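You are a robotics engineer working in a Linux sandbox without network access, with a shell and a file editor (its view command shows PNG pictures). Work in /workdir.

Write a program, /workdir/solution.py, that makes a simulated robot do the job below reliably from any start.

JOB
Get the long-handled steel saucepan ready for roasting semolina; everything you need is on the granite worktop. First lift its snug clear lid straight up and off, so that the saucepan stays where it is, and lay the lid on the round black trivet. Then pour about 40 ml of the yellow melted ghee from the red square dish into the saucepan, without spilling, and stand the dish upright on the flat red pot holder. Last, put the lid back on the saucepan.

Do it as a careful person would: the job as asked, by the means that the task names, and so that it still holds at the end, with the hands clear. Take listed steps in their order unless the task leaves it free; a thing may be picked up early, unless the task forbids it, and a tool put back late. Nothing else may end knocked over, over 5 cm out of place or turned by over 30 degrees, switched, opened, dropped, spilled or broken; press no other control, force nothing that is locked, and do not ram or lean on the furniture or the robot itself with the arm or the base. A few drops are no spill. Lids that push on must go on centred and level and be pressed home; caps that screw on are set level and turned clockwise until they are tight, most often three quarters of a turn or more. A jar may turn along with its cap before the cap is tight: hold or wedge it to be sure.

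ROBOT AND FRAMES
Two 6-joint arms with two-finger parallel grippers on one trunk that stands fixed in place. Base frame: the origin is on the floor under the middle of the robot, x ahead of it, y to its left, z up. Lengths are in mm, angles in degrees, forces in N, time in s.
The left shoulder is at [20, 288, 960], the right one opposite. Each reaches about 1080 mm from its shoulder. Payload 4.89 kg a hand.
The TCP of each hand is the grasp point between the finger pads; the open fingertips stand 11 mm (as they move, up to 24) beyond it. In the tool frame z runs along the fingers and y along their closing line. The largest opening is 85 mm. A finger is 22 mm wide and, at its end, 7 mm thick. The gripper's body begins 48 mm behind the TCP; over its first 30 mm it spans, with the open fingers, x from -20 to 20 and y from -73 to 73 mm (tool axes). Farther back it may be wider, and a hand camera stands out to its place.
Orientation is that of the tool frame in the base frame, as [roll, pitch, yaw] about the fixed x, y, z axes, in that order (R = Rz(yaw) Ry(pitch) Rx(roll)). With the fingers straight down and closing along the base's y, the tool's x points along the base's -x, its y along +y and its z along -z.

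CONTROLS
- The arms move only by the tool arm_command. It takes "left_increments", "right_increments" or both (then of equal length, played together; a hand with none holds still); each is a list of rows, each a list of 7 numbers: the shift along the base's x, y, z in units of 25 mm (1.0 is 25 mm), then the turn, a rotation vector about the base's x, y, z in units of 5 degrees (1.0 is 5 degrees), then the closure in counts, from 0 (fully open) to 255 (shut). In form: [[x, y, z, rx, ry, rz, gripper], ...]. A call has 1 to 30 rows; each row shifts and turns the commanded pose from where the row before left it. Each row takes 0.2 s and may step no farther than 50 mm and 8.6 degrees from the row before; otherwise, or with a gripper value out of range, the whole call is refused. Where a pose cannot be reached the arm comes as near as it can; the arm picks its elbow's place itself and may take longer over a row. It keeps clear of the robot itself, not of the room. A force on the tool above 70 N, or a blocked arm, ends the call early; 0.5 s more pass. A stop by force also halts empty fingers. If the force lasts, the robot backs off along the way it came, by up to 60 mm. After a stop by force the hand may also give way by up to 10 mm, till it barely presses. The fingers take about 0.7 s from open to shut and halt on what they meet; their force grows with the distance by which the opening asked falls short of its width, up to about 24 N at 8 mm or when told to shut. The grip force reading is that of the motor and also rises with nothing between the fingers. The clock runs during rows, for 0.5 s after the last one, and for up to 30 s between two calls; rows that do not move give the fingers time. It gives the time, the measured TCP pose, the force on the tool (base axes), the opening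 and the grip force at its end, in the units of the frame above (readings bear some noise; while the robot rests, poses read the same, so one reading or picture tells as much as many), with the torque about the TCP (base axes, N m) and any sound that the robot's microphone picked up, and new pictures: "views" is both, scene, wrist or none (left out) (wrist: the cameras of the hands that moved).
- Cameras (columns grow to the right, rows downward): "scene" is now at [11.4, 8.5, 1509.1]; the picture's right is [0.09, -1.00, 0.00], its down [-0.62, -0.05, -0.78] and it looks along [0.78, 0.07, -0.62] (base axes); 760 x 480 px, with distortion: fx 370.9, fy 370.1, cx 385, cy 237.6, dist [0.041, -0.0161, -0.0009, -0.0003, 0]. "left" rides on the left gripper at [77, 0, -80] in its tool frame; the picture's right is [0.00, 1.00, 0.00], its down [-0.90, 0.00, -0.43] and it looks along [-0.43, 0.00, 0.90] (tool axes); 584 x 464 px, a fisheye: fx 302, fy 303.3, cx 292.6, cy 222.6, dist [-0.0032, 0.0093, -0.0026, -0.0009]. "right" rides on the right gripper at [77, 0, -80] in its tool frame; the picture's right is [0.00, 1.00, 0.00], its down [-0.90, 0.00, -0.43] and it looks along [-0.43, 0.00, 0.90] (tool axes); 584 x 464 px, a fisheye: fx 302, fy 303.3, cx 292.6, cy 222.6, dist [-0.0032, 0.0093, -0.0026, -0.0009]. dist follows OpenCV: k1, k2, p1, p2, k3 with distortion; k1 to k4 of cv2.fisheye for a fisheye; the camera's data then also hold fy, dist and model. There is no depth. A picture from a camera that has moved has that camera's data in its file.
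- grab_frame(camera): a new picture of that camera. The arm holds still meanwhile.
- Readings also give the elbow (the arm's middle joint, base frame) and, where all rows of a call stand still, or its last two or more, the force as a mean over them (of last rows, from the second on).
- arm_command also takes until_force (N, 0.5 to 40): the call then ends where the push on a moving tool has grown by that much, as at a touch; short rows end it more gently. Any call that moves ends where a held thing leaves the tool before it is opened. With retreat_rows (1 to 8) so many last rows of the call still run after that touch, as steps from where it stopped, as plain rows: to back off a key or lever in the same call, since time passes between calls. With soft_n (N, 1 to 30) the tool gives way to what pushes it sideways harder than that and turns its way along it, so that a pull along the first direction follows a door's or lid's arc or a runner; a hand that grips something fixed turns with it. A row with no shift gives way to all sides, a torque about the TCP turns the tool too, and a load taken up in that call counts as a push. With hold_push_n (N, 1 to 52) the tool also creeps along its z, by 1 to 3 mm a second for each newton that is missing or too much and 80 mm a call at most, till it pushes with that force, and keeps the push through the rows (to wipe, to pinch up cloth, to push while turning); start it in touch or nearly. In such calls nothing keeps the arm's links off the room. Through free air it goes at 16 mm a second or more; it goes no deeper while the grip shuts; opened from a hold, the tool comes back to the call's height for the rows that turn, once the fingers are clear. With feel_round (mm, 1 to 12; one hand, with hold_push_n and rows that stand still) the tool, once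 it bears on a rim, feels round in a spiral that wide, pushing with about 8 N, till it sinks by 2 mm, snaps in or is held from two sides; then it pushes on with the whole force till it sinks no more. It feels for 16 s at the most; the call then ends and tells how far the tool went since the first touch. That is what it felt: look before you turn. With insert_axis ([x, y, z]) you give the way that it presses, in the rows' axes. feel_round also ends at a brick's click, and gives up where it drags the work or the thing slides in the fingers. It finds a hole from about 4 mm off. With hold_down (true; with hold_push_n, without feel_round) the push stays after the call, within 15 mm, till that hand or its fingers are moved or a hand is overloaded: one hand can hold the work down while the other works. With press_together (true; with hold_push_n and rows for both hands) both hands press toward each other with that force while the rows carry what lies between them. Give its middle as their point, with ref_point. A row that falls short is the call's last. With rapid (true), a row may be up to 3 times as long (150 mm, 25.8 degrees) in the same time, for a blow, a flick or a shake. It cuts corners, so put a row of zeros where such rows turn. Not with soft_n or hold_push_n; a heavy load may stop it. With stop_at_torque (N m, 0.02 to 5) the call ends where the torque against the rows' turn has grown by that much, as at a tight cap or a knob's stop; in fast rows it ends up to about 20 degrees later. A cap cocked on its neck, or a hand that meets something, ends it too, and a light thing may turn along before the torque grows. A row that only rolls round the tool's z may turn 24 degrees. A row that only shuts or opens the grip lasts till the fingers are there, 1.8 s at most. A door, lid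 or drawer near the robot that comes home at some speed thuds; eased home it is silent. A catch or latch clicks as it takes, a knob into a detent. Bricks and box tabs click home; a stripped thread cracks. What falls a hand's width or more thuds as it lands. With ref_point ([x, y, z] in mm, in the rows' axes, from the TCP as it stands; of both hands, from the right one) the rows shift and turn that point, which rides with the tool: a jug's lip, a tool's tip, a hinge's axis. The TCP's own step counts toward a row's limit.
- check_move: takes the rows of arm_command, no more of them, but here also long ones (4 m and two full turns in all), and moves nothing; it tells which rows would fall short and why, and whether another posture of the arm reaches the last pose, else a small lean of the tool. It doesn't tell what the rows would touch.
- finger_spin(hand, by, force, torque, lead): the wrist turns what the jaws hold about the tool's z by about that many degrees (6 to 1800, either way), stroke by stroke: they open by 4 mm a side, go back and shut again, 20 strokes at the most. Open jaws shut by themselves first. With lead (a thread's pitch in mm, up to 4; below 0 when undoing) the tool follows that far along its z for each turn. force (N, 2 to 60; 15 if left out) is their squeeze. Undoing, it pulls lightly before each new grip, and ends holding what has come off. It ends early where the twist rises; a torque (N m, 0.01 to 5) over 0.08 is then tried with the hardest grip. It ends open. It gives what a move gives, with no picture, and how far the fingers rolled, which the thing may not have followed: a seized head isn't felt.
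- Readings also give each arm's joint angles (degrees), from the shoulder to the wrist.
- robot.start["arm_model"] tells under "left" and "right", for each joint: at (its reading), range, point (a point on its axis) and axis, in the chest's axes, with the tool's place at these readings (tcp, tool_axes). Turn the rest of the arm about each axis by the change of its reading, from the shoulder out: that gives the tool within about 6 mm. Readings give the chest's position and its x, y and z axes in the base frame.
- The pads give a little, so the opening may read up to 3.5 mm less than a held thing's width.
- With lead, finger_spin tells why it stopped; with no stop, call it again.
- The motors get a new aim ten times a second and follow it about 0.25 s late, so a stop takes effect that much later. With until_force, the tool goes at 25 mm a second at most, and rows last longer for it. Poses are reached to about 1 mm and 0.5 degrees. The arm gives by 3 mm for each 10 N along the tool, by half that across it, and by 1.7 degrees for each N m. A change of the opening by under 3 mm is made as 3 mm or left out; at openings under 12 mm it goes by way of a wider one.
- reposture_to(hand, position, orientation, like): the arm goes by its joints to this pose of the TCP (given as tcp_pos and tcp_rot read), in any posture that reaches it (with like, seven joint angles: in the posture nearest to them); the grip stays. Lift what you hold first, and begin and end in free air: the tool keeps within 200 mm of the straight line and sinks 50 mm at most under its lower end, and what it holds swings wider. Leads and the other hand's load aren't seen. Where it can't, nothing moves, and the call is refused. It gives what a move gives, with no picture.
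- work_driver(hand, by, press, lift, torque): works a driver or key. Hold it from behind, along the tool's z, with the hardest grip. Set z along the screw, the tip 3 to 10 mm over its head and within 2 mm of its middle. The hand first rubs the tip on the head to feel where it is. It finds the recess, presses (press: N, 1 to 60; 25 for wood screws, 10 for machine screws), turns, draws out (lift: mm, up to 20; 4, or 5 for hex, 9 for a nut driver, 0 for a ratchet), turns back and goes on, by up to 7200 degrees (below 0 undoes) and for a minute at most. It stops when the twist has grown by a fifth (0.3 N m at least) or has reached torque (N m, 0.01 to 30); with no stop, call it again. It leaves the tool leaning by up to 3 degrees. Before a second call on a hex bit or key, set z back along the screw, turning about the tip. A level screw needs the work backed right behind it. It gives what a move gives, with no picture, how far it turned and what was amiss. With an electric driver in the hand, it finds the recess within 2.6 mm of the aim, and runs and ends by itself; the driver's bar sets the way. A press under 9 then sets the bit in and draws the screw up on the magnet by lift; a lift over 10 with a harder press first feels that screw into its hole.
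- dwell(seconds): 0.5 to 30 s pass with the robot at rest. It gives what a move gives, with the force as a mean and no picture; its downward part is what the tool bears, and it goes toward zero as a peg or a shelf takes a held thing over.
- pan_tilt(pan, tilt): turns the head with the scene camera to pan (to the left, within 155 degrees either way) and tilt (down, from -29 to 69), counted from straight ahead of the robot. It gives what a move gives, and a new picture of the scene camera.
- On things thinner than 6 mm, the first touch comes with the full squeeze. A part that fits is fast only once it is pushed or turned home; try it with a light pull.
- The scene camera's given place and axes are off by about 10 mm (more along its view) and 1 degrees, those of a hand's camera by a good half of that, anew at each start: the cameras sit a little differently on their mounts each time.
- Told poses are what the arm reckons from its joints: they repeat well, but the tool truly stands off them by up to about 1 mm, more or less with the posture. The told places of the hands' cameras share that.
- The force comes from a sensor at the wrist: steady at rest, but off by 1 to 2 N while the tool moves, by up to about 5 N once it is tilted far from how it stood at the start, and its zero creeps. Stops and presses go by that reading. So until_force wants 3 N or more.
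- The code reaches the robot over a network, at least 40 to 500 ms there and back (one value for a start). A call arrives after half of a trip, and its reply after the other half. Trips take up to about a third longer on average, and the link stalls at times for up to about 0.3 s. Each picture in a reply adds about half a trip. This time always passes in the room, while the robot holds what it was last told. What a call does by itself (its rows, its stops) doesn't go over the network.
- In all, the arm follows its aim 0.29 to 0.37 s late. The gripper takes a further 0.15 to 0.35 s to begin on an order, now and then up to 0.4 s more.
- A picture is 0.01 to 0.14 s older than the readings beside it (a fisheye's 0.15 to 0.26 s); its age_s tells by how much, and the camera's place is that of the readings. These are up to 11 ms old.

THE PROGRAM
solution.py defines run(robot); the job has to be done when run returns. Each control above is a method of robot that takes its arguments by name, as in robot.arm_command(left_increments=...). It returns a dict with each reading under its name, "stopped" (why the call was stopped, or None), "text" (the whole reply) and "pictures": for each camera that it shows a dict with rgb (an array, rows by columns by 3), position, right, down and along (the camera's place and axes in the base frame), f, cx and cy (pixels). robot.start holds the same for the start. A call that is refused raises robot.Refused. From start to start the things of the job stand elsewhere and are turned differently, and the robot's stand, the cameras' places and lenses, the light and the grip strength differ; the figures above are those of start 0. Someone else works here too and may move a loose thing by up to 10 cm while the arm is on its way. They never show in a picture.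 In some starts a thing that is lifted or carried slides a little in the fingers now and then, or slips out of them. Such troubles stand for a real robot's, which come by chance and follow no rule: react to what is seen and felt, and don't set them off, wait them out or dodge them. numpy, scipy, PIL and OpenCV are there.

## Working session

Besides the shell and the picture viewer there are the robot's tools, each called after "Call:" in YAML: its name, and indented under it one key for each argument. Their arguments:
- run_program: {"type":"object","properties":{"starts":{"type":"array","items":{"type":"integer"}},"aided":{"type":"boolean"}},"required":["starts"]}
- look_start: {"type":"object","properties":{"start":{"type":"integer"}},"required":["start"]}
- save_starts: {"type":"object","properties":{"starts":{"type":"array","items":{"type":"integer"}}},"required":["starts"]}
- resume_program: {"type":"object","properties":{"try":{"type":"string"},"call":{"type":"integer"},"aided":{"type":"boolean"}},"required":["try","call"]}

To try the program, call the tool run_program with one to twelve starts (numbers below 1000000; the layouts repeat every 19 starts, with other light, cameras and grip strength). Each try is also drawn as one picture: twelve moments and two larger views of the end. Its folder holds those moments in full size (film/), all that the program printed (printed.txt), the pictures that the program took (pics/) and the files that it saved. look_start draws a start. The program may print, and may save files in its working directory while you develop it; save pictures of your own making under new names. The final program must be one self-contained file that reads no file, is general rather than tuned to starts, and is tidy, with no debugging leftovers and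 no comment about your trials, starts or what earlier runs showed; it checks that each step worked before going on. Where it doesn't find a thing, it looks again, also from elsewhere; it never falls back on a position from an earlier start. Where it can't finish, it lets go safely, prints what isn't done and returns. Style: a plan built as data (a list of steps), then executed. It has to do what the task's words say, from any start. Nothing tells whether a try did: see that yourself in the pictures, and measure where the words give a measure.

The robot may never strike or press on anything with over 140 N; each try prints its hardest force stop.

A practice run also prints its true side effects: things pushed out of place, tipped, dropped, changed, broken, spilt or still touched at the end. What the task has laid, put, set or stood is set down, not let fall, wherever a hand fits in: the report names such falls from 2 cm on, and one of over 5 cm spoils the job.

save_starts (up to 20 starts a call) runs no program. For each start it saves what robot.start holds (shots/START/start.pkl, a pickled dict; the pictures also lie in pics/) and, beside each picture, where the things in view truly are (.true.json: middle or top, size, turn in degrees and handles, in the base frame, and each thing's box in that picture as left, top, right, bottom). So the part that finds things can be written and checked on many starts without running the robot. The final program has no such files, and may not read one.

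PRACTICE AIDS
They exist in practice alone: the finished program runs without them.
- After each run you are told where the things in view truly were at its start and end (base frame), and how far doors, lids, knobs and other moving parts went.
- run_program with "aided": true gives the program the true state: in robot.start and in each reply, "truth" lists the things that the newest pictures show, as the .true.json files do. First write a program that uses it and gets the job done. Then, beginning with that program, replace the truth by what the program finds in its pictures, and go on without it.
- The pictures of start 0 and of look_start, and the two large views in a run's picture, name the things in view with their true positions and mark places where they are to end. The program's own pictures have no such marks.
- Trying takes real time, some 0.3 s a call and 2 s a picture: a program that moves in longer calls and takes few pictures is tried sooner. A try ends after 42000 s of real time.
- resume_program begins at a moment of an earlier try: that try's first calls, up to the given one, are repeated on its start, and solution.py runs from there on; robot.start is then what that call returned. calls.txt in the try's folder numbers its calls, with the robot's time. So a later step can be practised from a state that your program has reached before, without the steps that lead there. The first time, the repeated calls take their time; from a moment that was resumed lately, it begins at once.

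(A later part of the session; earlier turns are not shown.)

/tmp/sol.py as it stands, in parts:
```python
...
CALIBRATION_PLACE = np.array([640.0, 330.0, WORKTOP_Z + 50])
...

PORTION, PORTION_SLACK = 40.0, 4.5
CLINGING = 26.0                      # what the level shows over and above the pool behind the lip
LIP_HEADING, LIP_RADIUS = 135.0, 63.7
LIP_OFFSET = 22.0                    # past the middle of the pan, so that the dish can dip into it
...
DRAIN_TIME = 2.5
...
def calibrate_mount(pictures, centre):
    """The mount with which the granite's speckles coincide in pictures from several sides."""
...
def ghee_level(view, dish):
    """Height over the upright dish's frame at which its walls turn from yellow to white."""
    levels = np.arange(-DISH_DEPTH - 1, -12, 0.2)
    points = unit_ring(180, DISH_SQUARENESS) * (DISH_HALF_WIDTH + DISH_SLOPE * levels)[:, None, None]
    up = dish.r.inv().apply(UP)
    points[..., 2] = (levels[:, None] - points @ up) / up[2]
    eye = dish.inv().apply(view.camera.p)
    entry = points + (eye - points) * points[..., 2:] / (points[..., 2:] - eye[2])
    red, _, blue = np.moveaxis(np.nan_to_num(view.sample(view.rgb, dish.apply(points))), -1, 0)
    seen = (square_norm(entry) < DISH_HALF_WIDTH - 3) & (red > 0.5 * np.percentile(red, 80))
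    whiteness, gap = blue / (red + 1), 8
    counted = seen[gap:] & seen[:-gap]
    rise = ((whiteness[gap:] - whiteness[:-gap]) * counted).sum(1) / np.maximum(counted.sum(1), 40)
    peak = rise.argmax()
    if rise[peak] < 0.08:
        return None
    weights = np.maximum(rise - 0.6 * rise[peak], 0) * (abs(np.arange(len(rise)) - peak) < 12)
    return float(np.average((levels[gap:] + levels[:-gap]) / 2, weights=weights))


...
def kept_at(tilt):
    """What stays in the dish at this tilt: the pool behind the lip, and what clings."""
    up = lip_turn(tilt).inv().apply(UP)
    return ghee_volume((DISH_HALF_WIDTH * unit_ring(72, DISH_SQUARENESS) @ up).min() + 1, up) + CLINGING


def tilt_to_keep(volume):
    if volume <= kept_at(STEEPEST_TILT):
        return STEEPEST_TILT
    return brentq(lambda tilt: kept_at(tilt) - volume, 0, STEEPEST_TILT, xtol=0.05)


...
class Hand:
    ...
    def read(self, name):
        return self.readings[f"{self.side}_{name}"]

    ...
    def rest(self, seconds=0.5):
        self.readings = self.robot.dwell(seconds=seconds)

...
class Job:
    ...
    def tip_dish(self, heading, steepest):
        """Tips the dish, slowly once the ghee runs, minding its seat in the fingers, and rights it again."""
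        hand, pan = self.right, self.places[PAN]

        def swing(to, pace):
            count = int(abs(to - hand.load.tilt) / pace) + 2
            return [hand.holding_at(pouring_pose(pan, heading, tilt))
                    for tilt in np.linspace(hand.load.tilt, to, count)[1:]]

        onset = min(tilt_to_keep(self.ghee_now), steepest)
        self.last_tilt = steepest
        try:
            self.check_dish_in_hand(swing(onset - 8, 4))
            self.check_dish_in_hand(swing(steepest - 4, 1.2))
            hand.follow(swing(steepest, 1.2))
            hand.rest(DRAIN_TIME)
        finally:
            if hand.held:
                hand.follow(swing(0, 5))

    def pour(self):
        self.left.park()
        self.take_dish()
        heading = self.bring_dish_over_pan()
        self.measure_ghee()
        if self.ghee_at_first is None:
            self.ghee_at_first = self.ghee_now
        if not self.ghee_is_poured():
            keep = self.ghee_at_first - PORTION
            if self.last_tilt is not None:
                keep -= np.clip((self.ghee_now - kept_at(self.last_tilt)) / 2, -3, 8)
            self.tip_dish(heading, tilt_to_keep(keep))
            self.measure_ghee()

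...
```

```bash
cd /workdir && python - <<'EOF'
import re
p1=open('dev/p1.py').read()
p1=p1.replace("PORTION, PORTION_SLACK = 40.0, 4.5","PORTION, PORTION_SLACK = 40.0, 6.5")
p1=p1.replace("CLINGING = 26.0                      # what the level shows over and above the pool behind the lip\n",
"CLINGING = 24.3                      # what the level shows over and above the pool behind the lip\n"
"AFTERFLOW = 5.0                      # what still runs out when the dish is tipped as far a second time\n")
p1=p1.replace("whiteness, gap = blue / (red + 1), 8","whiteness, gap = blue / (red + 1), 14")
p1=p1.replace("if rise[peak] < 0.08:","if rise[peak] < 0.06:")
open('dev/p1.py','w').write(p1)
p2=open('dev/p2.py').read()
old="""        onset = min(tilt_to_keep(self.ghee_now), steepest)
        self.last_tilt = steepest
"""
assert old in p2
p2=p2.replace(old,"""        onset = min(tilt_to_keep(self.ghee_now), steepest)
""")
old="""            hand.rest(DRAIN_TIME)
        finally:"""
assert old in p2
p2=p2.replace(old,"""            hand.rest(DRAIN_TIME)
            self.last_tilt = steepest
        finally:""")
old="""                keep -= np.clip((self.ghee_now - kept_at(self.last_tilt)) / 2, -3, 8)
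"""
assert old in p2
p2=p2.replace(old,"""                keep = kept_at(self.last_tilt) - np.clip(self.ghee_now - keep - AFTERFLOW, 0, 8)
""")
open('dev/p2.py','w').write(p2)
EOF
cat dev/p1.py dev/p2.py > /tmp/sol.py; diff /tmp/sol.py dev/final_a.py; cat dev/amounts.py; ls; ls runs 2>/dev/null | tail -30
```

```text
64,66c64,65
< PORTION, PORTION_SLACK = 40.0, 6.5
< CLINGING = 24.3                      # what the level shows over and above the pool behind the lip
< AFTERFLOW = 5.0                      # what still runs out when the dish is tipped as far a second time
---
> PORTION, PORTION_SLACK = 40.0, 4.5
> CLINGING = 22.5                      # what the level shows over and above the pool behind the lip
559c558
<     whiteness, gap = blue / (red + 1), 14
---
>     whiteness, gap = blue / (red + 1), 8
563c562
<     if rise[peak] < 0.06:
---
>     if rise[peak] < 0.08:
1027a1027
>         self.last_tilt = steepest
1033d1032
<             self.last_tilt = steepest
1048c1047
<                 keep = kept_at(self.last_tilt) - np.clip(self.ghee_now - keep - AFTERFLOW, 0, 8)
---
>                 keep -= np.clip((self.ghee_now - kept_at(self.last_tilt)) / 2, -3, 8)
import sys,glob,json; sys.path[:0]=['/tmp','/workdir/dev']
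from sol import *
from PIL import Image
def pic(f):
    p=json.load(open(f)); p['rgb']=np.array(Image.open(f[:-5]+'.png').convert('RGB')); return p
CAM=Pose([77,0,-80],Rotation.from_matrix(np.column_stack([[0,1,0],[-0.902,0,-0.431],[-0.431,0,0.902]])))
for d in sorted(glob.glob(f'/workdir/runs/{sys.argv[1]}_*')):
    fs=sorted(glob.glob(d+'/pics/*_right.json')); P=[pic(f) for f in fs[1:]]
    mount=calibrate_mount(P[:4],CALIBRATION_PLACE*[1,-1,1]); out=[]; std=[]
    for k,p in enumerate(P[4:]):
        view=View(p,mount); tool=View(p).camera@CAM.inv()
        dish=fit_dish(view,tool@WALL_GRIP.inv().moved([0,0,3]),[9,4,12,0,10],[1.5,2,1.5,1,2,1]); tag='h'
        if dish is None or k<2 or k==len(P)-5:
            dish=find_dish(view,tool.apply([0,50,100]),NEARBY); tag='s'
        if dish is None: out.append('?'); continue
        if dish.tilt>5: out.append(f'<{dish.tilt:.0f}>'); continue
        l=ghee_level(view,dish); v=None if l is None else ghee_volume(l); out.append(tag+('None' if v is None else f'{v:.1f}'))
        if tag=='s' and v: std.append(v)
    print(d[-4:],' '.join(out),'| standing: %.1f'%(np.median(std[:-1])-std[-1]),'|',open(d+'/printed.txt').read().split('\n')[-2][:20])
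dev
m0.pkl
m0.png
m1.pkl
m12.png
m16.png
m4.png
m8.png
pics
runs
shots
solution.py
start0
summ.py
t.py
t10.py
t11.py
t12.py
t13.py
t14.py
t15.py
t16.py
t17.py
t18.py
t19.py
t2.py
t20.py
t21.py
t22.py
t3.py
t4.py
t5.py
t6.py
t7.py
t8.py
t9.py
v.png
v2.png
016_start215
016_start216
016_start217
016_start218
016_start219
016_start220
016_start221
016_start222
017_start1000
017_start1001
017_start1002
017_start1003
017_start1004
017_start1005
017_start1006
017_start1007
017_start1008
017_start1009
017_start1010
017_start1011
018_start300
018_start301
018_start302
018_start303
018_start304
018_start305
018_start306
018_start307
018_start308
018_start309
```

```bash
cd /workdir && time python dev/amounts.py 017; cat dev/p1.py dev/p2.py > solution.py; python -c "import ast;ast.parse(open('/workdir/solution.py').read())"; awk 'length>120' solution.py | wc -l; cp solution.py dev/final_b.py
```

```text
1000 s84.4 s83.7 <42> h80.9 h81.8 <30> <50> h48.9 h48.5 <42> <53> h37.7 h38.3 h35.4 s39.3 | standing: 44.8 | Done, with 44 ml of 
1001 s84.0 s86.0 <22> h85.6 h89.2 <29> <46> h53.1 h57.2 h52.6 s47.5 | standing: 37.5 | Done, with 36 ml of 
1002 s81.4 s81.0 <30> h74.6 h79.3 <31> <52> h43.6 h45.7 h43.0 s37.5 | standing: 43.7 | Done, with 36 ml of 
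1003 s84.3 s85.8 <15> h86.2 h88.0 <30> <47> h52.1 h57.6 h52.0 s50.0 | standing: 35.1 | Done, with 36 ml of 
1004 s78.2 s81.8 s79.7 <21> h82.8 h86.3 <30> <49> h51.2 h49.3 <40> <49> h46.4 h44.0 h35.7 h38.7 s44.8 | standing: 34.9 | Done, with 38 ml of 
1005 s84.1 s84.0 <18> h83.0 h83.6 <31> <49> h48.2 h47.7 h48.7 s45.6 | standing: 38.5 | Done, with 36 ml of 
1006 s84.8 s84.8 <52> h88.1 h87.6 <29> <47> h50.6 h51.7 h50.8 s44.8 | standing: 40.0 | Done, with 37 ml of 
1007 s79.8 s80.0 <13> h80.6 h81.2 <31> <50> h46.7 h46.5 <42> <52> h36.9 h39.2 h35.0 s39.5 | standing: 40.4 | Done, with 45 ml of 
1008 s72.0 s74.2 <16> h76.3 h78.6 <31> <52> h44.2 h44.1 <43> <52> h33.8 h48.4 h38.8 s36.2 | standing: 36.9 | Done, with 46 ml of 
1009 s81.9 s84.8 <13> h85.2 h86.0 <29> <48> h51.5 h50.5 h50.0 h50.0 h49.6 s45.0 | standing: 38.3 | Done, with 36 ml of 
1010 s82.8 s84.1 <11> h84.5 h87.9 <30> <46> h53.2 h50.1 h49.3 s47.3 | standing: 36.1 | Done, with 36 ml of 
1011 s79.4 s78.0 <12> h79.0 h79.0 <31> <52> h45.0 h44.9 <44> <54> h42.7 h40.7 h41.4 h35.8 h39.7 s33.3 | standing: 45.4 | Done, with 42 ml of 
0
real	1m53.595s
user	1m51.627s
sys	0m7.728s
```

Call:
run_program:
  starts: [1012,1013,1014,1015,1016,1017,1018,1019,1020,1021,1022,1023]
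  aided: false

```text
start 1012: the program ran to its end; ended at 196 s after 86 calls; force stops 0; side effects: none; picture: runs/019_start1012/film.png
truly, at the start (base frame, mm): saucepan lid middle [590.0, 49.0, 1015.0], turned 94.0 degrees; trivet middle [597.0, 541.0, 909.0], turned 165.0 degrees; red square dish middle [620.0, -150.0, 926.0], turned -90.0 degrees; saucepan middle [584.0, 132.0, 949.0], turned 94.0 degrees; pot holder middle [591.0, -365.0, 906.0], turned 32.0 degrees
truly, at the end (base frame, mm): saucepan lid middle [590.0, 48.0, 1015.0], turned 95.0 degrees; trivet middle [597.0, 541.0, 909.0], turned 165.0 degrees; red square dish middle [596.0, -378.0, 937.0], turned -90.0 degrees; saucepan middle [584.0, 132.0, 949.0], turned 94.0 degrees; pot holder middle [591.0, -364.0, 906.0], turned 32.0 degrees
truly, parts that move: top baking unit drawer slides from 0 (shut) to 475 (open) mm: 0 at the start, 0 to 0 on the way, 0 at the end; simmer burner knob turns from 0 (shut) to 170 (open) degrees: 0 at the start, 0 to 0 on the way, 0 at the end; second baking unit drawer slides from 0 (shut) to 475 (open) mm: 0 at the start, 0 to 0 on the way, 0 at the end; power burner knob turns from 0 (shut) to 170 (open) degrees: 0 at the start, 0 to 0 on the way, 0 at the end
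Done, with 50 ml of ghee poured.

start 1013: the program ran to its end; ended at 234 s after 86 calls; force stops 0; side effects: none; picture: runs/019_start1013/film.png
truly, at the start (base frame, mm): saucepan lid middle [576.0, 189.0, 1015.0], turned -73.0 degrees; trivet middle [632.0, 450.0, 909.0], turned -148.0 degrees; red square dish middle [688.0, -178.0, 926.0], turned 155.0 degrees; saucepan middle [600.0, 109.0, 949.0], turned -73.0 degrees; pot holder middle [705.0, -455.0, 906.0], turned -36.0 degrees
truly, at the end (base frame, mm): saucepan lid middle [575.0, 189.0, 1015.0], turned -73.0 degrees; trivet middle [632.0, 450.0, 909.0], turned -148.0 degrees; red square dish middle [697.0, -464.0, 937.0], turned 180.0 degrees; saucepan middle [600.0, 109.0, 949.0], turned -73.0 degrees; pot holder middle [705.0, -455.0, 906.0], turned -36.0 degrees
truly, parts that move: top baking unit drawer slides from 0 (shut) to 475 (open) mm: 0 at the start, 0 to 0 on the way, 0 at the end; simmer burner knob turns from 0 (shut) to 170 (open) degrees: 0 at the start, 0 to 0 on the way, 0 at the end; second baking unit drawer slides from 0 (shut) to 475 (open) mm: 0 at the start, 0 to 0 on the way, 0 at the end; power burner knob turns from 0 (shut) to 170 (open) degrees: 0 at the start, 0 to 0 on the way, 0 at the end
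Done, with 39 ml of ghee poured.

start 1014: the program ran to its end; ended at 210 s after 86 calls; force stops 0; side effects: none; picture: runs/019_start1014/film.png
truly, at the start (base frame, mm): saucepan lid middle [600.0, 100.0, 1015.0], turned -90.0 degrees; trivet middle [527.0, 371.0, 909.0], turned 98.0 degrees; red square dish middle [553.0, -235.0, 926.0], turned 165.0 degrees; saucepan middle [600.0, 17.0, 949.0], turned -90.0 degrees; pot holder middle [715.0, -438.0, 906.0], turned 97.0 degrees
truly, at the end (base frame, mm): saucepan lid middle [600.0, 100.0, 1015.0], turned -90.0 degrees; trivet middle [527.0, 371.0, 909.0], turned 98.0 degrees; red square dish middle [724.0, -437.0, 937.0], turned -179.0 degrees; saucepan middle [600.0, 17.0, 949.0], turned -90.0 degrees; pot holder middle [715.0, -438.0, 906.0], turned 97.0 degrees; simmer burner knob middle [788.0, -631.0, 928.0], turned to 0.0 degrees (shut 0.0, open 170.0); small blue bowl middle [800.0, 380.0, 926.0], turned -90.0 degrees
truly, parts that move: simmer burner knob turns from 0 (shut) to 170 (open) degrees: 0 at the start, 0 to 0 on the way, 0 at the end; top baking unit drawer slides from 0 (shut) to 475 (open) mm: 0 at the start, 0 to 0 on the way, 0 at the end; second baking unit drawer slides from 0 (shut) to 475 (open) mm: 0 at the start, 0 to 0 on the way, 0 at the end; power burner knob turns from 0 (shut) to 170 (open) degrees: 0 at the start, 0 to 0 on the way, 0 at the end
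Done, with 37 ml of ghee poured.

start 1015: the program ran to its end; ended at 222 s after 86 calls; force stops 0; side effects: none; picture: runs/019_start1015/film.png
truly, at the start (base frame, mm): saucepan lid middle [650.0, 100.0, 1015.0], turned -90.0 degrees; trivet middle [593.0, 608.0, 909.0], turned -126.0 degrees; red square dish middle [554.0, -278.0, 926.0], turned 155.0 degrees; saucepan middle [650.0, 17.0, 949.0], turned -90.0 degrees; pot holder middle [823.0, -444.0, 906.0], turned -97.0 degrees
truly, at the end (base frame, mm): saucepan lid middle [650.0, 100.0, 1015.0], turned -90.0 degrees; trivet middle [593.0, 608.0, 909.0], turned -126.0 degrees; red square dish middle [808.0, -443.0, 937.0], turned -180.0 degrees; saucepan middle [650.0, 17.0, 949.0], turned -90.0 degrees; pot holder middle [823.0, -444.0, 906.0], turned -97.0 degrees
truly, parts that move: top baking unit drawer slides from 0 (shut) to 475 (open) mm: 0 at the start, 0 to 0 on the way, 0 at the end; simmer burner knob turns from 0 (shut) to 170 (open) degrees: 0 at the start, 0 to 0 on the way, 0 at the end; second baking unit drawer slides from 0 (shut) to 475 (open) mm: 0 at the start, 0 to 0 on the way, 0 at the end; power burner knob turns from 0 (shut) to 170 (open) degrees: 0 at the start, 0 to 0 on the way, 0 at the end
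Done, with 40 ml of ghee poured.

start 1016: the program ran to its end; ended at 222 s after 86 calls; force stops 0; side effects: none; picture: runs/019_start1016/film.png
truly, at the start (base frame, mm): saucepan lid middle [650.0, 50.0, 1015.0], turned -90.0 degrees; trivet middle [581.0, 284.0, 909.0], turned -16.0 degrees; red square dish middle [620.0, -250.0, 926.0], turned -90.0 degrees; saucepan middle [650.0, -33.0, 949.0], turned -90.0 degrees; pot holder middle [760.0, -510.0, 906.0], turned 137.0 degrees
truly, at the end (base frame, mm): saucepan lid middle [650.0, 51.0, 1015.0], turned -89.0 degrees; trivet middle [581.0, 284.0, 909.0], turned -15.0 degrees; red square dish middle [767.0, -500.0, 937.0], turned -90.0 degrees; saucepan middle [650.0, -33.0, 949.0], turned -90.0 degrees; pot holder middle [760.0, -510.0, 906.0], turned 137.0 degrees
truly, parts that move: top baking unit drawer slides from 0 (shut) to 475 (open) mm: 0 at the start, 0 to 0 on the way, 0 at the end; simmer burner knob turns from 0 (shut) to 170 (open) degrees: 0 at the start, 0 to 0 on the way, 0 at the end; second baking unit drawer slides from 0 (shut) to 475 (open) mm: 0 at the start, 0 to 0 on the way, 0 at the end; power burner knob turns from 0 (shut) to 170 (open) degrees: 0 at the start, 0 to 0 on the way, 0 at the end
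Done, with 36 ml of ghee poured.

start 1017: the program ran to its end; ended at 211 s after 86 calls; force stops 0; side effects: none; picture: runs/019_start1017/film.png
truly, at the start (base frame, mm): saucepan lid middle [587.0, 2.0, 1015.0], turned 96.0 degrees; trivet middle [681.0, 562.0, 909.0], turned 108.0 degrees; red square dish middle [518.0, -237.0, 926.0], turned -20.0 degrees; saucepan middle [578.0, 85.0, 949.0], turned 96.0 degrees; pot holder middle [600.0, -486.0, 906.0], turned 174.0 degrees
truly, at the end (base frame, mm): saucepan lid middle [587.0, 2.0, 1015.0], turned 96.0 degrees; trivet middle [681.0, 562.0, 909.0], turned 108.0 degrees; red square dish middle [600.0, -472.0, 937.0], turned 0.0 degrees; saucepan middle [578.0, 85.0, 949.0], turned 96.0 degrees; pot holder middle [600.0, -486.0, 906.0], turned 174.0 degrees; simmer burner knob middle [788.0, -631.0, 928.0], turned to 0.0 degrees (shut 0.0, open 170.0); small blue bowl middle [800.0, 380.0, 926.0], turned -90.0 degrees
truly, parts that move: simmer burner knob turns from 0 (shut) to 170 (open) degrees: 0 at the start, 0 to 0 on the way, 0 at the end; top baking unit drawer slides from 0 (shut) to 475 (open) mm: 0 at the start, 0 to 0 on the way, 0 at the end; second baking unit drawer slides from 0 (shut) to 475 (open) mm: 0 at the start, 0 to 0 on the way, 0 at the end; power burner knob turns from 0 (shut) to 170 (open) degrees: 0 at the start, 0 to 0 on the way, 0 at the end
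Done, with 44 ml of ghee poured.

start 1018: the program ran to its end; ended at 212 s after 88 calls; force stops 0; side effects: none; picture: runs/019_start1018/film.png
truly, at the start (base frame, mm): saucepan lid middle [650.0, 100.0, 1015.0], turned -90.0 degrees; trivet middle [759.0, 592.0, 909.0], turned 51.0 degrees; red square dish middle [621.0, -243.0, 926.0], turned 4.0 degrees; saucepan middle [650.0, 17.0, 949.0], turned -90.0 degrees; pot holder middle [695.0, -449.0, 906.0], turned -61.0 degrees
truly, at the end (base frame, mm): saucepan lid middle [650.0, 100.0, 1015.0], turned -91.0 degrees; trivet middle [759.0, 592.0, 909.0], turned 51.0 degrees; red square dish middle [683.0, -457.0, 937.0], turned 0.0 degrees; saucepan middle [650.0, 17.0, 949.0], turned -90.0 degrees; pot holder middle [696.0, -449.0, 906.0], turned -61.0 degrees
truly, parts that move: top baking unit drawer slides from 0 (shut) to 475 (open) mm: 0 at the start, 0 to 0 on the way, 0 at the end; simmer burner knob turns from 0 (shut) to 170 (open) degrees: 0 at the start, 0 to 0 on the way, 0 at the end; second baking unit drawer slides from 0 (shut) to 475 (open) mm: 0 at the start, 0 to 0 on the way, 0 at the end; power burner knob turns from 0 (shut) to 170 (open) degrees: 0 at the start, 0 to 0 on the way, 0 at the end
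Done, with 41 ml of ghee poured.

start 1019: the program ran to its end; ended at 292 s after 125 calls; force stops 0; side effects: none; picture: runs/019_start1019/film.png
truly, at the start (base frame, mm): saucepan lid middle [697.0, 90.0, 1015.0], turned 103.0 degrees; trivet middle [663.0, 521.0, 909.0], turned 134.0 degrees; red square dish middle [657.0, -107.0, 926.0], turned -23.0 degrees; saucepan middle [679.0, 171.0, 949.0], turned 103.0 degrees; pot holder middle [653.0, -327.0, 906.0], turned -32.0 degrees
truly, at the end (base frame, mm): saucepan lid middle [698.0, 91.0, 1016.0], turned 100.0 degrees; trivet middle [663.0, 521.0, 909.0], turned 134.0 degrees; red square dish middle [645.0, -337.0, 937.0], turned 0.0 degrees; saucepan middle [679.0, 171.0, 949.0], turned 103.0 degrees; pot holder middle [654.0, -327.0, 906.0], turned -32.0 degrees
truly, parts that move: top baking unit drawer slides from 0 (shut) to 475 (open) mm: 0 at the start, 0 to 0 on the way, 0 at the end; simmer burner knob turns from 0 (shut) to 170 (open) degrees: 0 at the start, 0 to 0 on the way, 0 at the end; second baking unit drawer slides from 0 (shut) to 475 (open) mm: 0 at the start, 0 to 0 on the way, 0 at the end
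calibrate the hand cameras: the pictures of the worktop don't match
pour 40 ml of ghee into the saucepan: the dish slid in the fingers
put the lid back on the saucepan: the left hand stopped short: stopped in row 6 (left hand): the held thing left the tool; the commanded pose is now the measured one
Done, with 37 ml of ghee poured.

start 1020: the program ran to its end; ended at 214 s after 87 calls; force stops 0; side effects: none; picture: runs/019_start1020/film.png
truly, at the start (base frame, mm): saucepan lid middle [600.0, 100.0, 1015.0], turned -90.0 degrees; trivet middle [623.0, 614.0, 909.0], turned 30.0 degrees; red square dish middle [536.0, -238.0, 926.0], turned 109.0 degrees; saucepan middle [600.0, 17.0, 949.0], turned -90.0 degrees; pot holder middle [668.0, -475.0, 906.0], turned 19.0 degrees
truly, at the end (base frame, mm): saucepan lid middle [600.0, 100.0, 1015.0], turned -88.0 degrees; trivet middle [623.0, 614.0, 909.0], turned 30.0 degrees; red square dish middle [670.0, -485.0, 937.0], turned 90.0 degrees; saucepan middle [600.0, 17.0, 949.0], turned -90.0 degrees; pot holder middle [669.0, -474.0, 906.0], turned 20.0 degrees; simmer burner knob middle [788.0, -631.0, 928.0], turned to 0.0 degrees (shut 0.0, open 170.0); small blue bowl middle [800.0, 380.0, 926.0], turned -90.0 degrees
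truly, parts that move: simmer burner knob turns from 0 (shut) to 170 (open) degrees: 0 at the start, 0 to 0 on the way, 0 at the end; top baking unit drawer slides from 0 (shut) to 475 (open) mm: 0 at the start, 0 to 0 on the way, 0 at the end; second baking unit drawer slides from 0 (shut) to 475 (open) mm: 0 at the start, 0 to 0 on the way, 0 at the end; power burner knob turns from 0 (shut) to 170 (open) degrees: 0 at the start, 0 to 0 on the way, 0 at the end
Done, with 38 ml of ghee poured.

start 1021: the program ran to its end; ended at 216 s after 89 calls; force stops 0; side effects: none; picture: runs/019_start1021/film.png
truly, at the start (base frame, mm): saucepan lid middle [562.0, 183.0, 1015.0], turned -89.0 degrees; trivet middle [646.0, 402.0, 909.0], turned 91.0 degrees; red square dish middle [609.0, -185.0, 926.0], turned -138.0 degrees; saucepan middle [564.0, 100.0, 949.0], turned -89.0 degrees; pot holder middle [682.0, -401.0, 906.0], turned -89.0 degrees
truly, at the end (base frame, mm): saucepan lid middle [560.0, 183.0, 1016.0], turned -89.0 degrees; trivet middle [646.0, 402.0, 909.0], turned 91.0 degrees; red square dish middle [670.0, -401.0, 937.0], turned -180.0 degrees; saucepan middle [564.0, 100.0, 949.0], turned -89.0 degrees; pot holder middle [682.0, -401.0, 906.0], turned -89.0 degrees
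truly, parts that move: top baking unit drawer slides from 0 (shut) to 475 (open) mm: 0 at the start, 0 to 0 on the way, 0 at the end; simmer burner knob turns from 0 (shut) to 170 (open) degrees: 0 at the start, 0 to 0 on the way, 0 at the end; second baking unit drawer slides from 0 (shut) to 475 (open) mm: 0 at the start, 0 to 0 on the way, 0 at the end; power burner knob turns from 0 (shut) to 170 (open) degrees: 0 at the start, 0 to 0 on the way, 0 at the end
Done, with 37 ml of ghee poured.

start 1022: the program ran to its end; ended at 274 s after 113 calls; force stops 0; side effects: none; picture: runs/019_start1022/film.png
truly, at the start (base frame, mm): saucepan lid middle [700.0, 50.0, 1015.0], turned -90.0 degrees; trivet middle [716.0, 542.0, 909.0], turned 99.0 degrees; red square dish middle [661.0, -297.0, 926.0], turned -93.0 degrees; saucepan middle [700.0, -33.0, 949.0], turned -90.0 degrees; pot holder middle [790.0, -528.0, 906.0], turned 82.0 degrees
truly, at the end (base frame, mm): saucepan lid middle [700.0, 49.0, 1015.0], turned -95.0 degrees; trivet middle [716.0, 542.0, 909.0], turned 99.0 degrees; red square dish middle [802.0, -530.0, 937.0], turned -89.0 degrees; saucepan middle [700.0, -33.0, 949.0], turned -90.0 degrees; pot holder middle [790.0, -528.0, 906.0], turned 82.0 degrees
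truly, parts that move: top baking unit drawer slides from 0 (shut) to 475 (open) mm: 0 at the start, 0 to 0 on the way, 0 at the end; simmer burner knob turns from 0 (shut) to 170 (open) degrees: 0 at the start, 0 to 0 on the way, 0 at the end; second baking unit drawer slides from 0 (shut) to 475 (open) mm: 0 at the start, 0 to 0 on the way, 0 at the end; power burner knob turns from 0 (shut) to 170 (open) degrees: 0 at the start, 0 to 0 on the way, 0 at the end
put the lid back on the saucepan: the left hand stopped short: stopped in row 6 (left hand): the held thing left the tool; the commanded pose is now the measured one
Done, with 39 ml of ghee poured.

start 1023: the program ran to its end; ended at 209 s after 89 calls; force stops 0; side effects: none; picture: runs/019_start1023/film.png
truly, at the start (base frame, mm): saucepan lid middle [664.0, 10.0, 1015.0], turned 98.0 degrees; trivet middle [598.0, 477.0, 909.0], turned -73.0 degrees; red square dish middle [656.0, -185.0, 926.0], turned -84.0 degrees; saucepan middle [652.0, 92.0, 949.0], turned 98.0 degrees; pot holder middle [610.0, -434.0, 906.0], turned -107.0 degrees
truly, at the end (base frame, mm): saucepan lid middle [664.0, 10.0, 1015.0], turned 98.0 degrees; trivet middle [598.0, 477.0, 909.0], turned -73.0 degrees; red square dish middle [598.0, -430.0, 937.0], turned -89.0 degrees; saucepan middle [652.0, 92.0, 949.0], turned 98.0 degrees; pot holder middle [611.0, -434.0, 906.0], turned -107.0 degrees
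truly, parts that move: top baking unit drawer slides from 0 (shut) to 475 (open) mm: 0 at the start, 0 to 0 on the way, 0 at the end; simmer burner knob turns from 0 (shut) to 170 (open) degrees: 0 at the start, 0 to 0 on the way, 0 at the end; second baking unit drawer slides from 0 (shut) to 475 (open) mm: 0 at the start, 0 to 0 on the way, 0 at the end; power burner knob turns from 0 (shut) to 170 (open) degrees: 0 at the start, 0 to 0 on the way, 0 at the end
Done, with 38 ml of ghee poured.
```

```bash
cd /workdir && cmp solution.py dev/final_b.py && cat dev/p1.py dev/p2.py > /tmp/sol.py && python dev/amounts.py 019; ls runs/019_start1012 runs/019_start1012/pics | head -80
```

```text
1012 s79.1 s76.6 <23> h77.4 h77.2 <32> <56> h29.7 h43.5 h41.1 s35.5 | standing: 42.4 | Done, with 50 ml of 
1013 s89.5 s90.5 <22> h87.4 h87.5 <30> <48> h48.9 h49.6 h49.2 s45.9 | standing: 44.0 | Done, with 39 ml of 
1014 s87.8 s87.7 <28> h87.2 h85.3 <29> <49> h49.5 h48.8 h50.2 s45.3 | standing: 42.5 | Done, with 37 ml of 
1015 s82.3 s81.9 <13> h79.2 h78.8 <32> <53> h38.5 h37.4 h34.7 s41.0 | standing: 41.1 | Done, with 40 ml of 
1016 s80.7 s82.1 <14> h86.9 h87.0 <30> <49> h50.8 h50.0 h53.5 s46.8 | standing: 34.5 | Done, with 36 ml of 
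1017 s80.0 s77.9 <13> h74.9 h74.9 <32> <56> h32.5 h41.6 h30.3 s30.6 | standing: 48.4 | Done, with 44 ml of 
1018 s71.5 s72.4 s69.9 <11> h75.4 h77.3 <32> <55> h36.2 h34.3 h35.3 h30.8 s37.3 | standing: 34.2 | Done, with 41 ml of 
runs/019_start1012:
calls.txt
film
film.png
pics
printed.txt
solution.py

runs/019_start1012/pics:
000_left.json
000_left.png
000_right.json
000_right.png
000_scene.json
000_scene.png
004_scene.json
004_scene.png
005_scene.json
005_scene.png
006_scene.json
006_scene.png
007_scene.json
007_scene.png
008_left.json
008_left.png
009_left.json
009_left.png
011_left.json
011_left.png
012_left.json
012_left.png
015_right.json
015_right.png
017_right.json
017_right.png
018_right.json
018_right.png
020_right.json
020_right.png
023_left.json
023_left.png
026_right.json
026_right.png
029_left.json
029_left.png
030_left.json
030_left.png
039_left.json
039_left.png
040_left.json
040_left.png
042_left.json
042_left.png
043_left.json
043_left.png
049_left.json
049_left.png
052_right.json
052_right.png
053_right.json
053_right.png
058_right.json
058_right.png
063_left.json
063_left.png
069_right.json
069_right.png
070_right.json
070_right.png
071_right.json
071_right.png
079_right.json
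079_right.png
080_right.json
080_right.png
082_right.json
082_right.png
088_right.json
088_right.png
089_left.jsonTraceback (most recent call last):
  File "/workdir/dev/amounts.py", line 9, in <module>
    mount=calibrate_mount(P[:4],CALIBRATION_PLACE*[1,-1,1]); out=[]; std=[]
  File "/tmp/sol.py", line 288, in calibrate_mount
    raise Fault("the pictures of the worktop don't match")
sol.Fault: the pictures of the worktop don't match
```

View /workdir/runs/019_start1012/film.png

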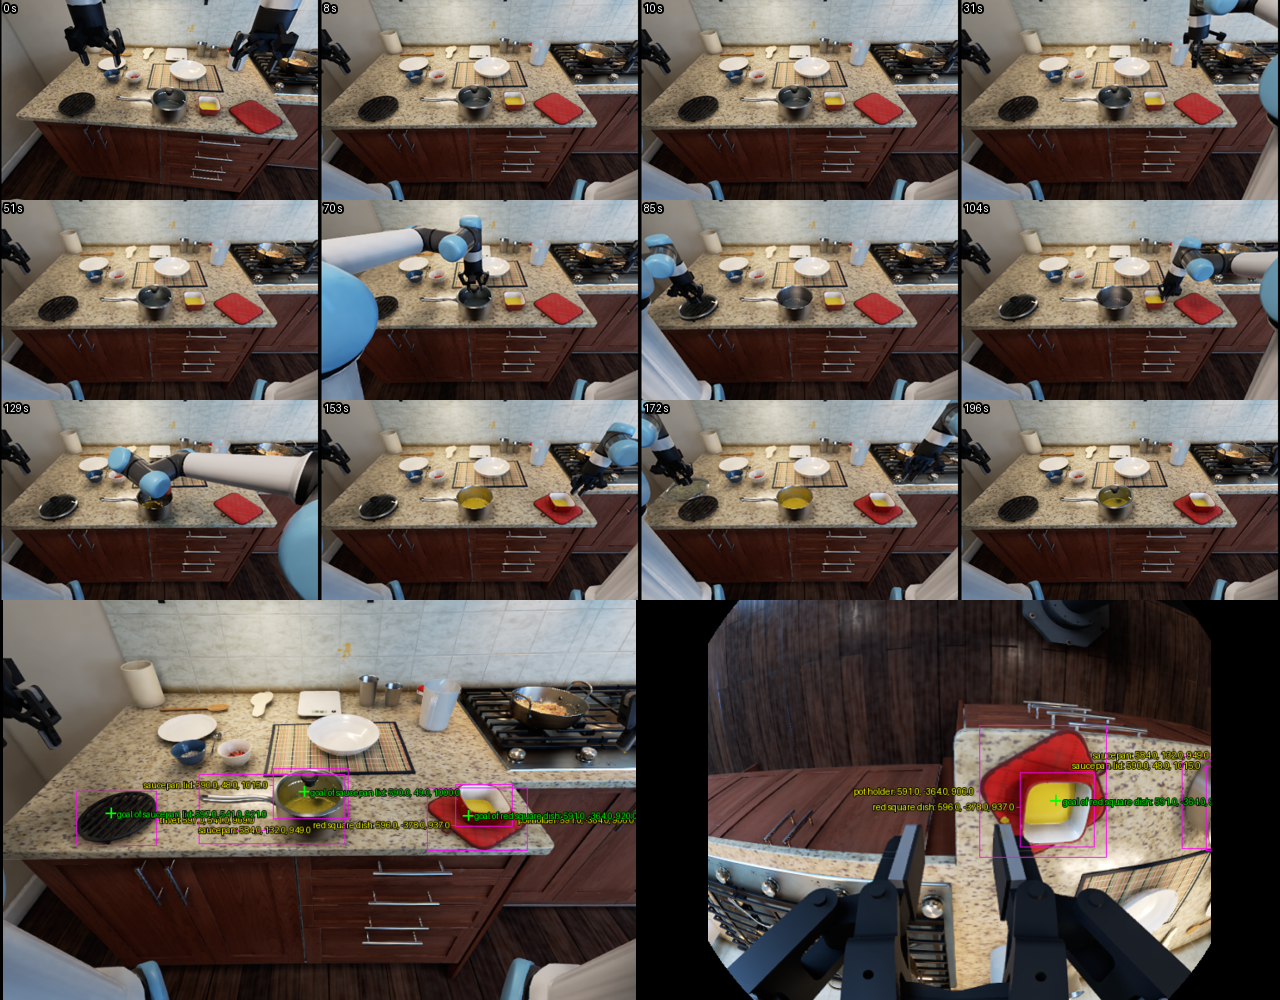

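```bash
cd /workdir && ls runs/019_start1012/film; python - <<'EOF'
from PIL import Image
import glob
d='runs/019_start1012/pics/'
fs=['058_right','069_right','070_right','071_right','079_right','080_right','082_right','088_right']
W=Image.new('RGB',(584*3,464*3))
for i,f in enumerate(fs):
    W.paste(Image.open(d+f+'.png').convert('RGB'),((i%3)*584,(i//3)*464))
W.save('/tmp/m1012.png')
EOF
```

```text
00_0s.png
01_8s.png
02_10s.png
03_31s.png
04_51s.png
05_70s.png
06_85s.png
07_104s.png
08_129s.png
09_153s.png
10_172s.png
11_196s.png
```

View /tmp/m1012.png

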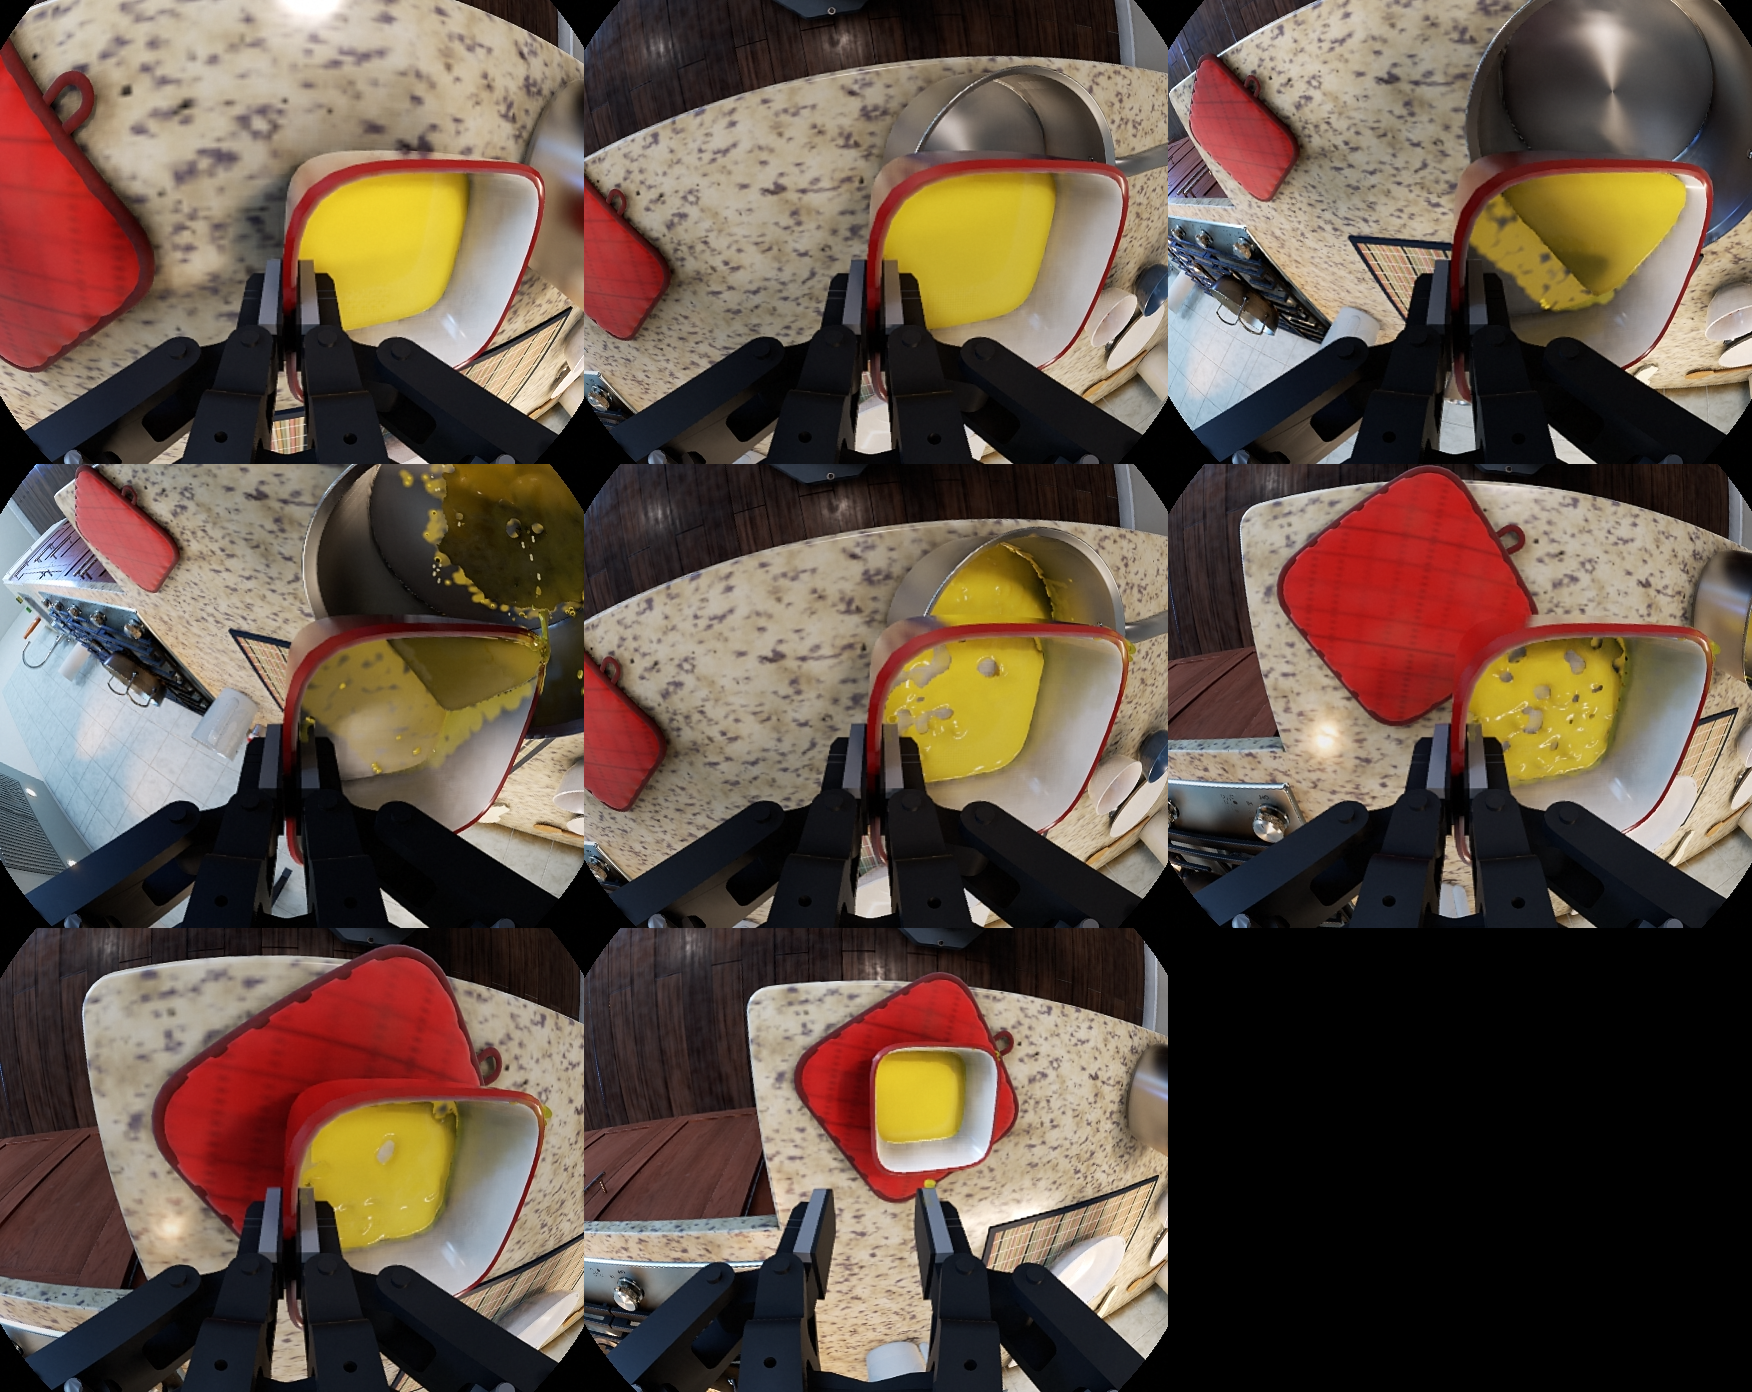

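```bash
cd /workdir && python - <<'EOF'
s=open('dev/amounts.py').read()
s=s.replace("""    mount=calibrate_mount(P[:4],CALIBRATION_PLACE*[1,-1,1]); out=[]; std=[]
""","""    if len(sys.argv)>2 and d[-4:] not in sys.argv[2:]: continue
    try: mount=calibrate_mount(P[:4],CALIBRATION_PLACE*[1,-1,1])
    except Fault: P=P[4:]; mount=calibrate_mount(P[:4],CALIBRATION_PLACE*[1,-1,1])
    out=[]; std=[]
""")
open('dev/amounts.py','w').write(s)
EOF
python dev/amounts.py 019 1019 1020 1021 1022 1023; cut -c1-170 runs/019_start1019/calls.txt | tail -45
```

```text
1019 s86.2 s85.9 s86.0 <18> h83.9 s86.2 <19> h83.9 h84.4 <30> <50> <7> h47.5 h48.8 h51.9 h47.8 s41.3 | standing: 44.9 | Done, with 37 ml of 
1020 s77.3 s77.5 <40> h77.0 h81.1 <31> <52> h43.3 h41.8 h41.7 s39.6 | standing: 37.8 | Done, with 38 ml of 
1021 s77.3 s79.2 <23> h71.1 h77.4 <32> <54> h39.9 h41.6 h40.6 h40.9 s39.1 | standing: 39.2 | Done, with 37 ml of 
1022 s86.0 s83.5 <16> h85.9 h86.3 <30> <48> h48.0 h48.8 h48.8 s44.4 | standing: 40.3 | Done, with 39 ml of 
1023 s75.5 s75.6 <16> h76.1 h76.8 <32> <57> h40.0 h37.8 h36.1 <8> s38.0 | standing: 37.6 | Done, with 38 ml of 
81 199.9 s arm_command
82 202.9 s dwell
83 204.1 s arm_command
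84 205.2 s arm_command
85 208.3 s dwell
86 209.4 s arm_command
87 212.5 s arm_command
88 214.0 s arm_command
89 217.1 s arm_command
90 218.2 s arm_command
91 219.9 s arm_command
92 221.3 s arm_command
93 223.0 s arm_command
94 225.0 s arm_command
95 228.1 s arm_command
96 230.7 s arm_command
97 232.3 s arm_command
98 234.5 s arm_command
99 235.6 s dwell
100 238.2 s arm_command
101 240.8 s arm_command
102 241.8 s dwell
103 243.6 s arm_command
104 245.4 s arm_command
105 247.1 s arm_command
106 248.5 s arm_command
107 252.2 s arm_command
108 254.7 s arm_command
109 256.2 s arm_command
110 258.3 s arm_command
111 259.4 s dwell
112 261.8 s arm_command
113 264.4 s arm_command
114 265.5 s dwell
115 267.6 s arm_command
116 272.2 s arm_command
117 274.8 s arm_command
118 277.5 s arm_command
119 279.2 s arm_command
120 281.2 s arm_command
121 282.7 s arm_command
122 284.5 s arm_command
123 285.9 s arm_command
124 289.7 s arm_command
125 291.9 s arm_command
```

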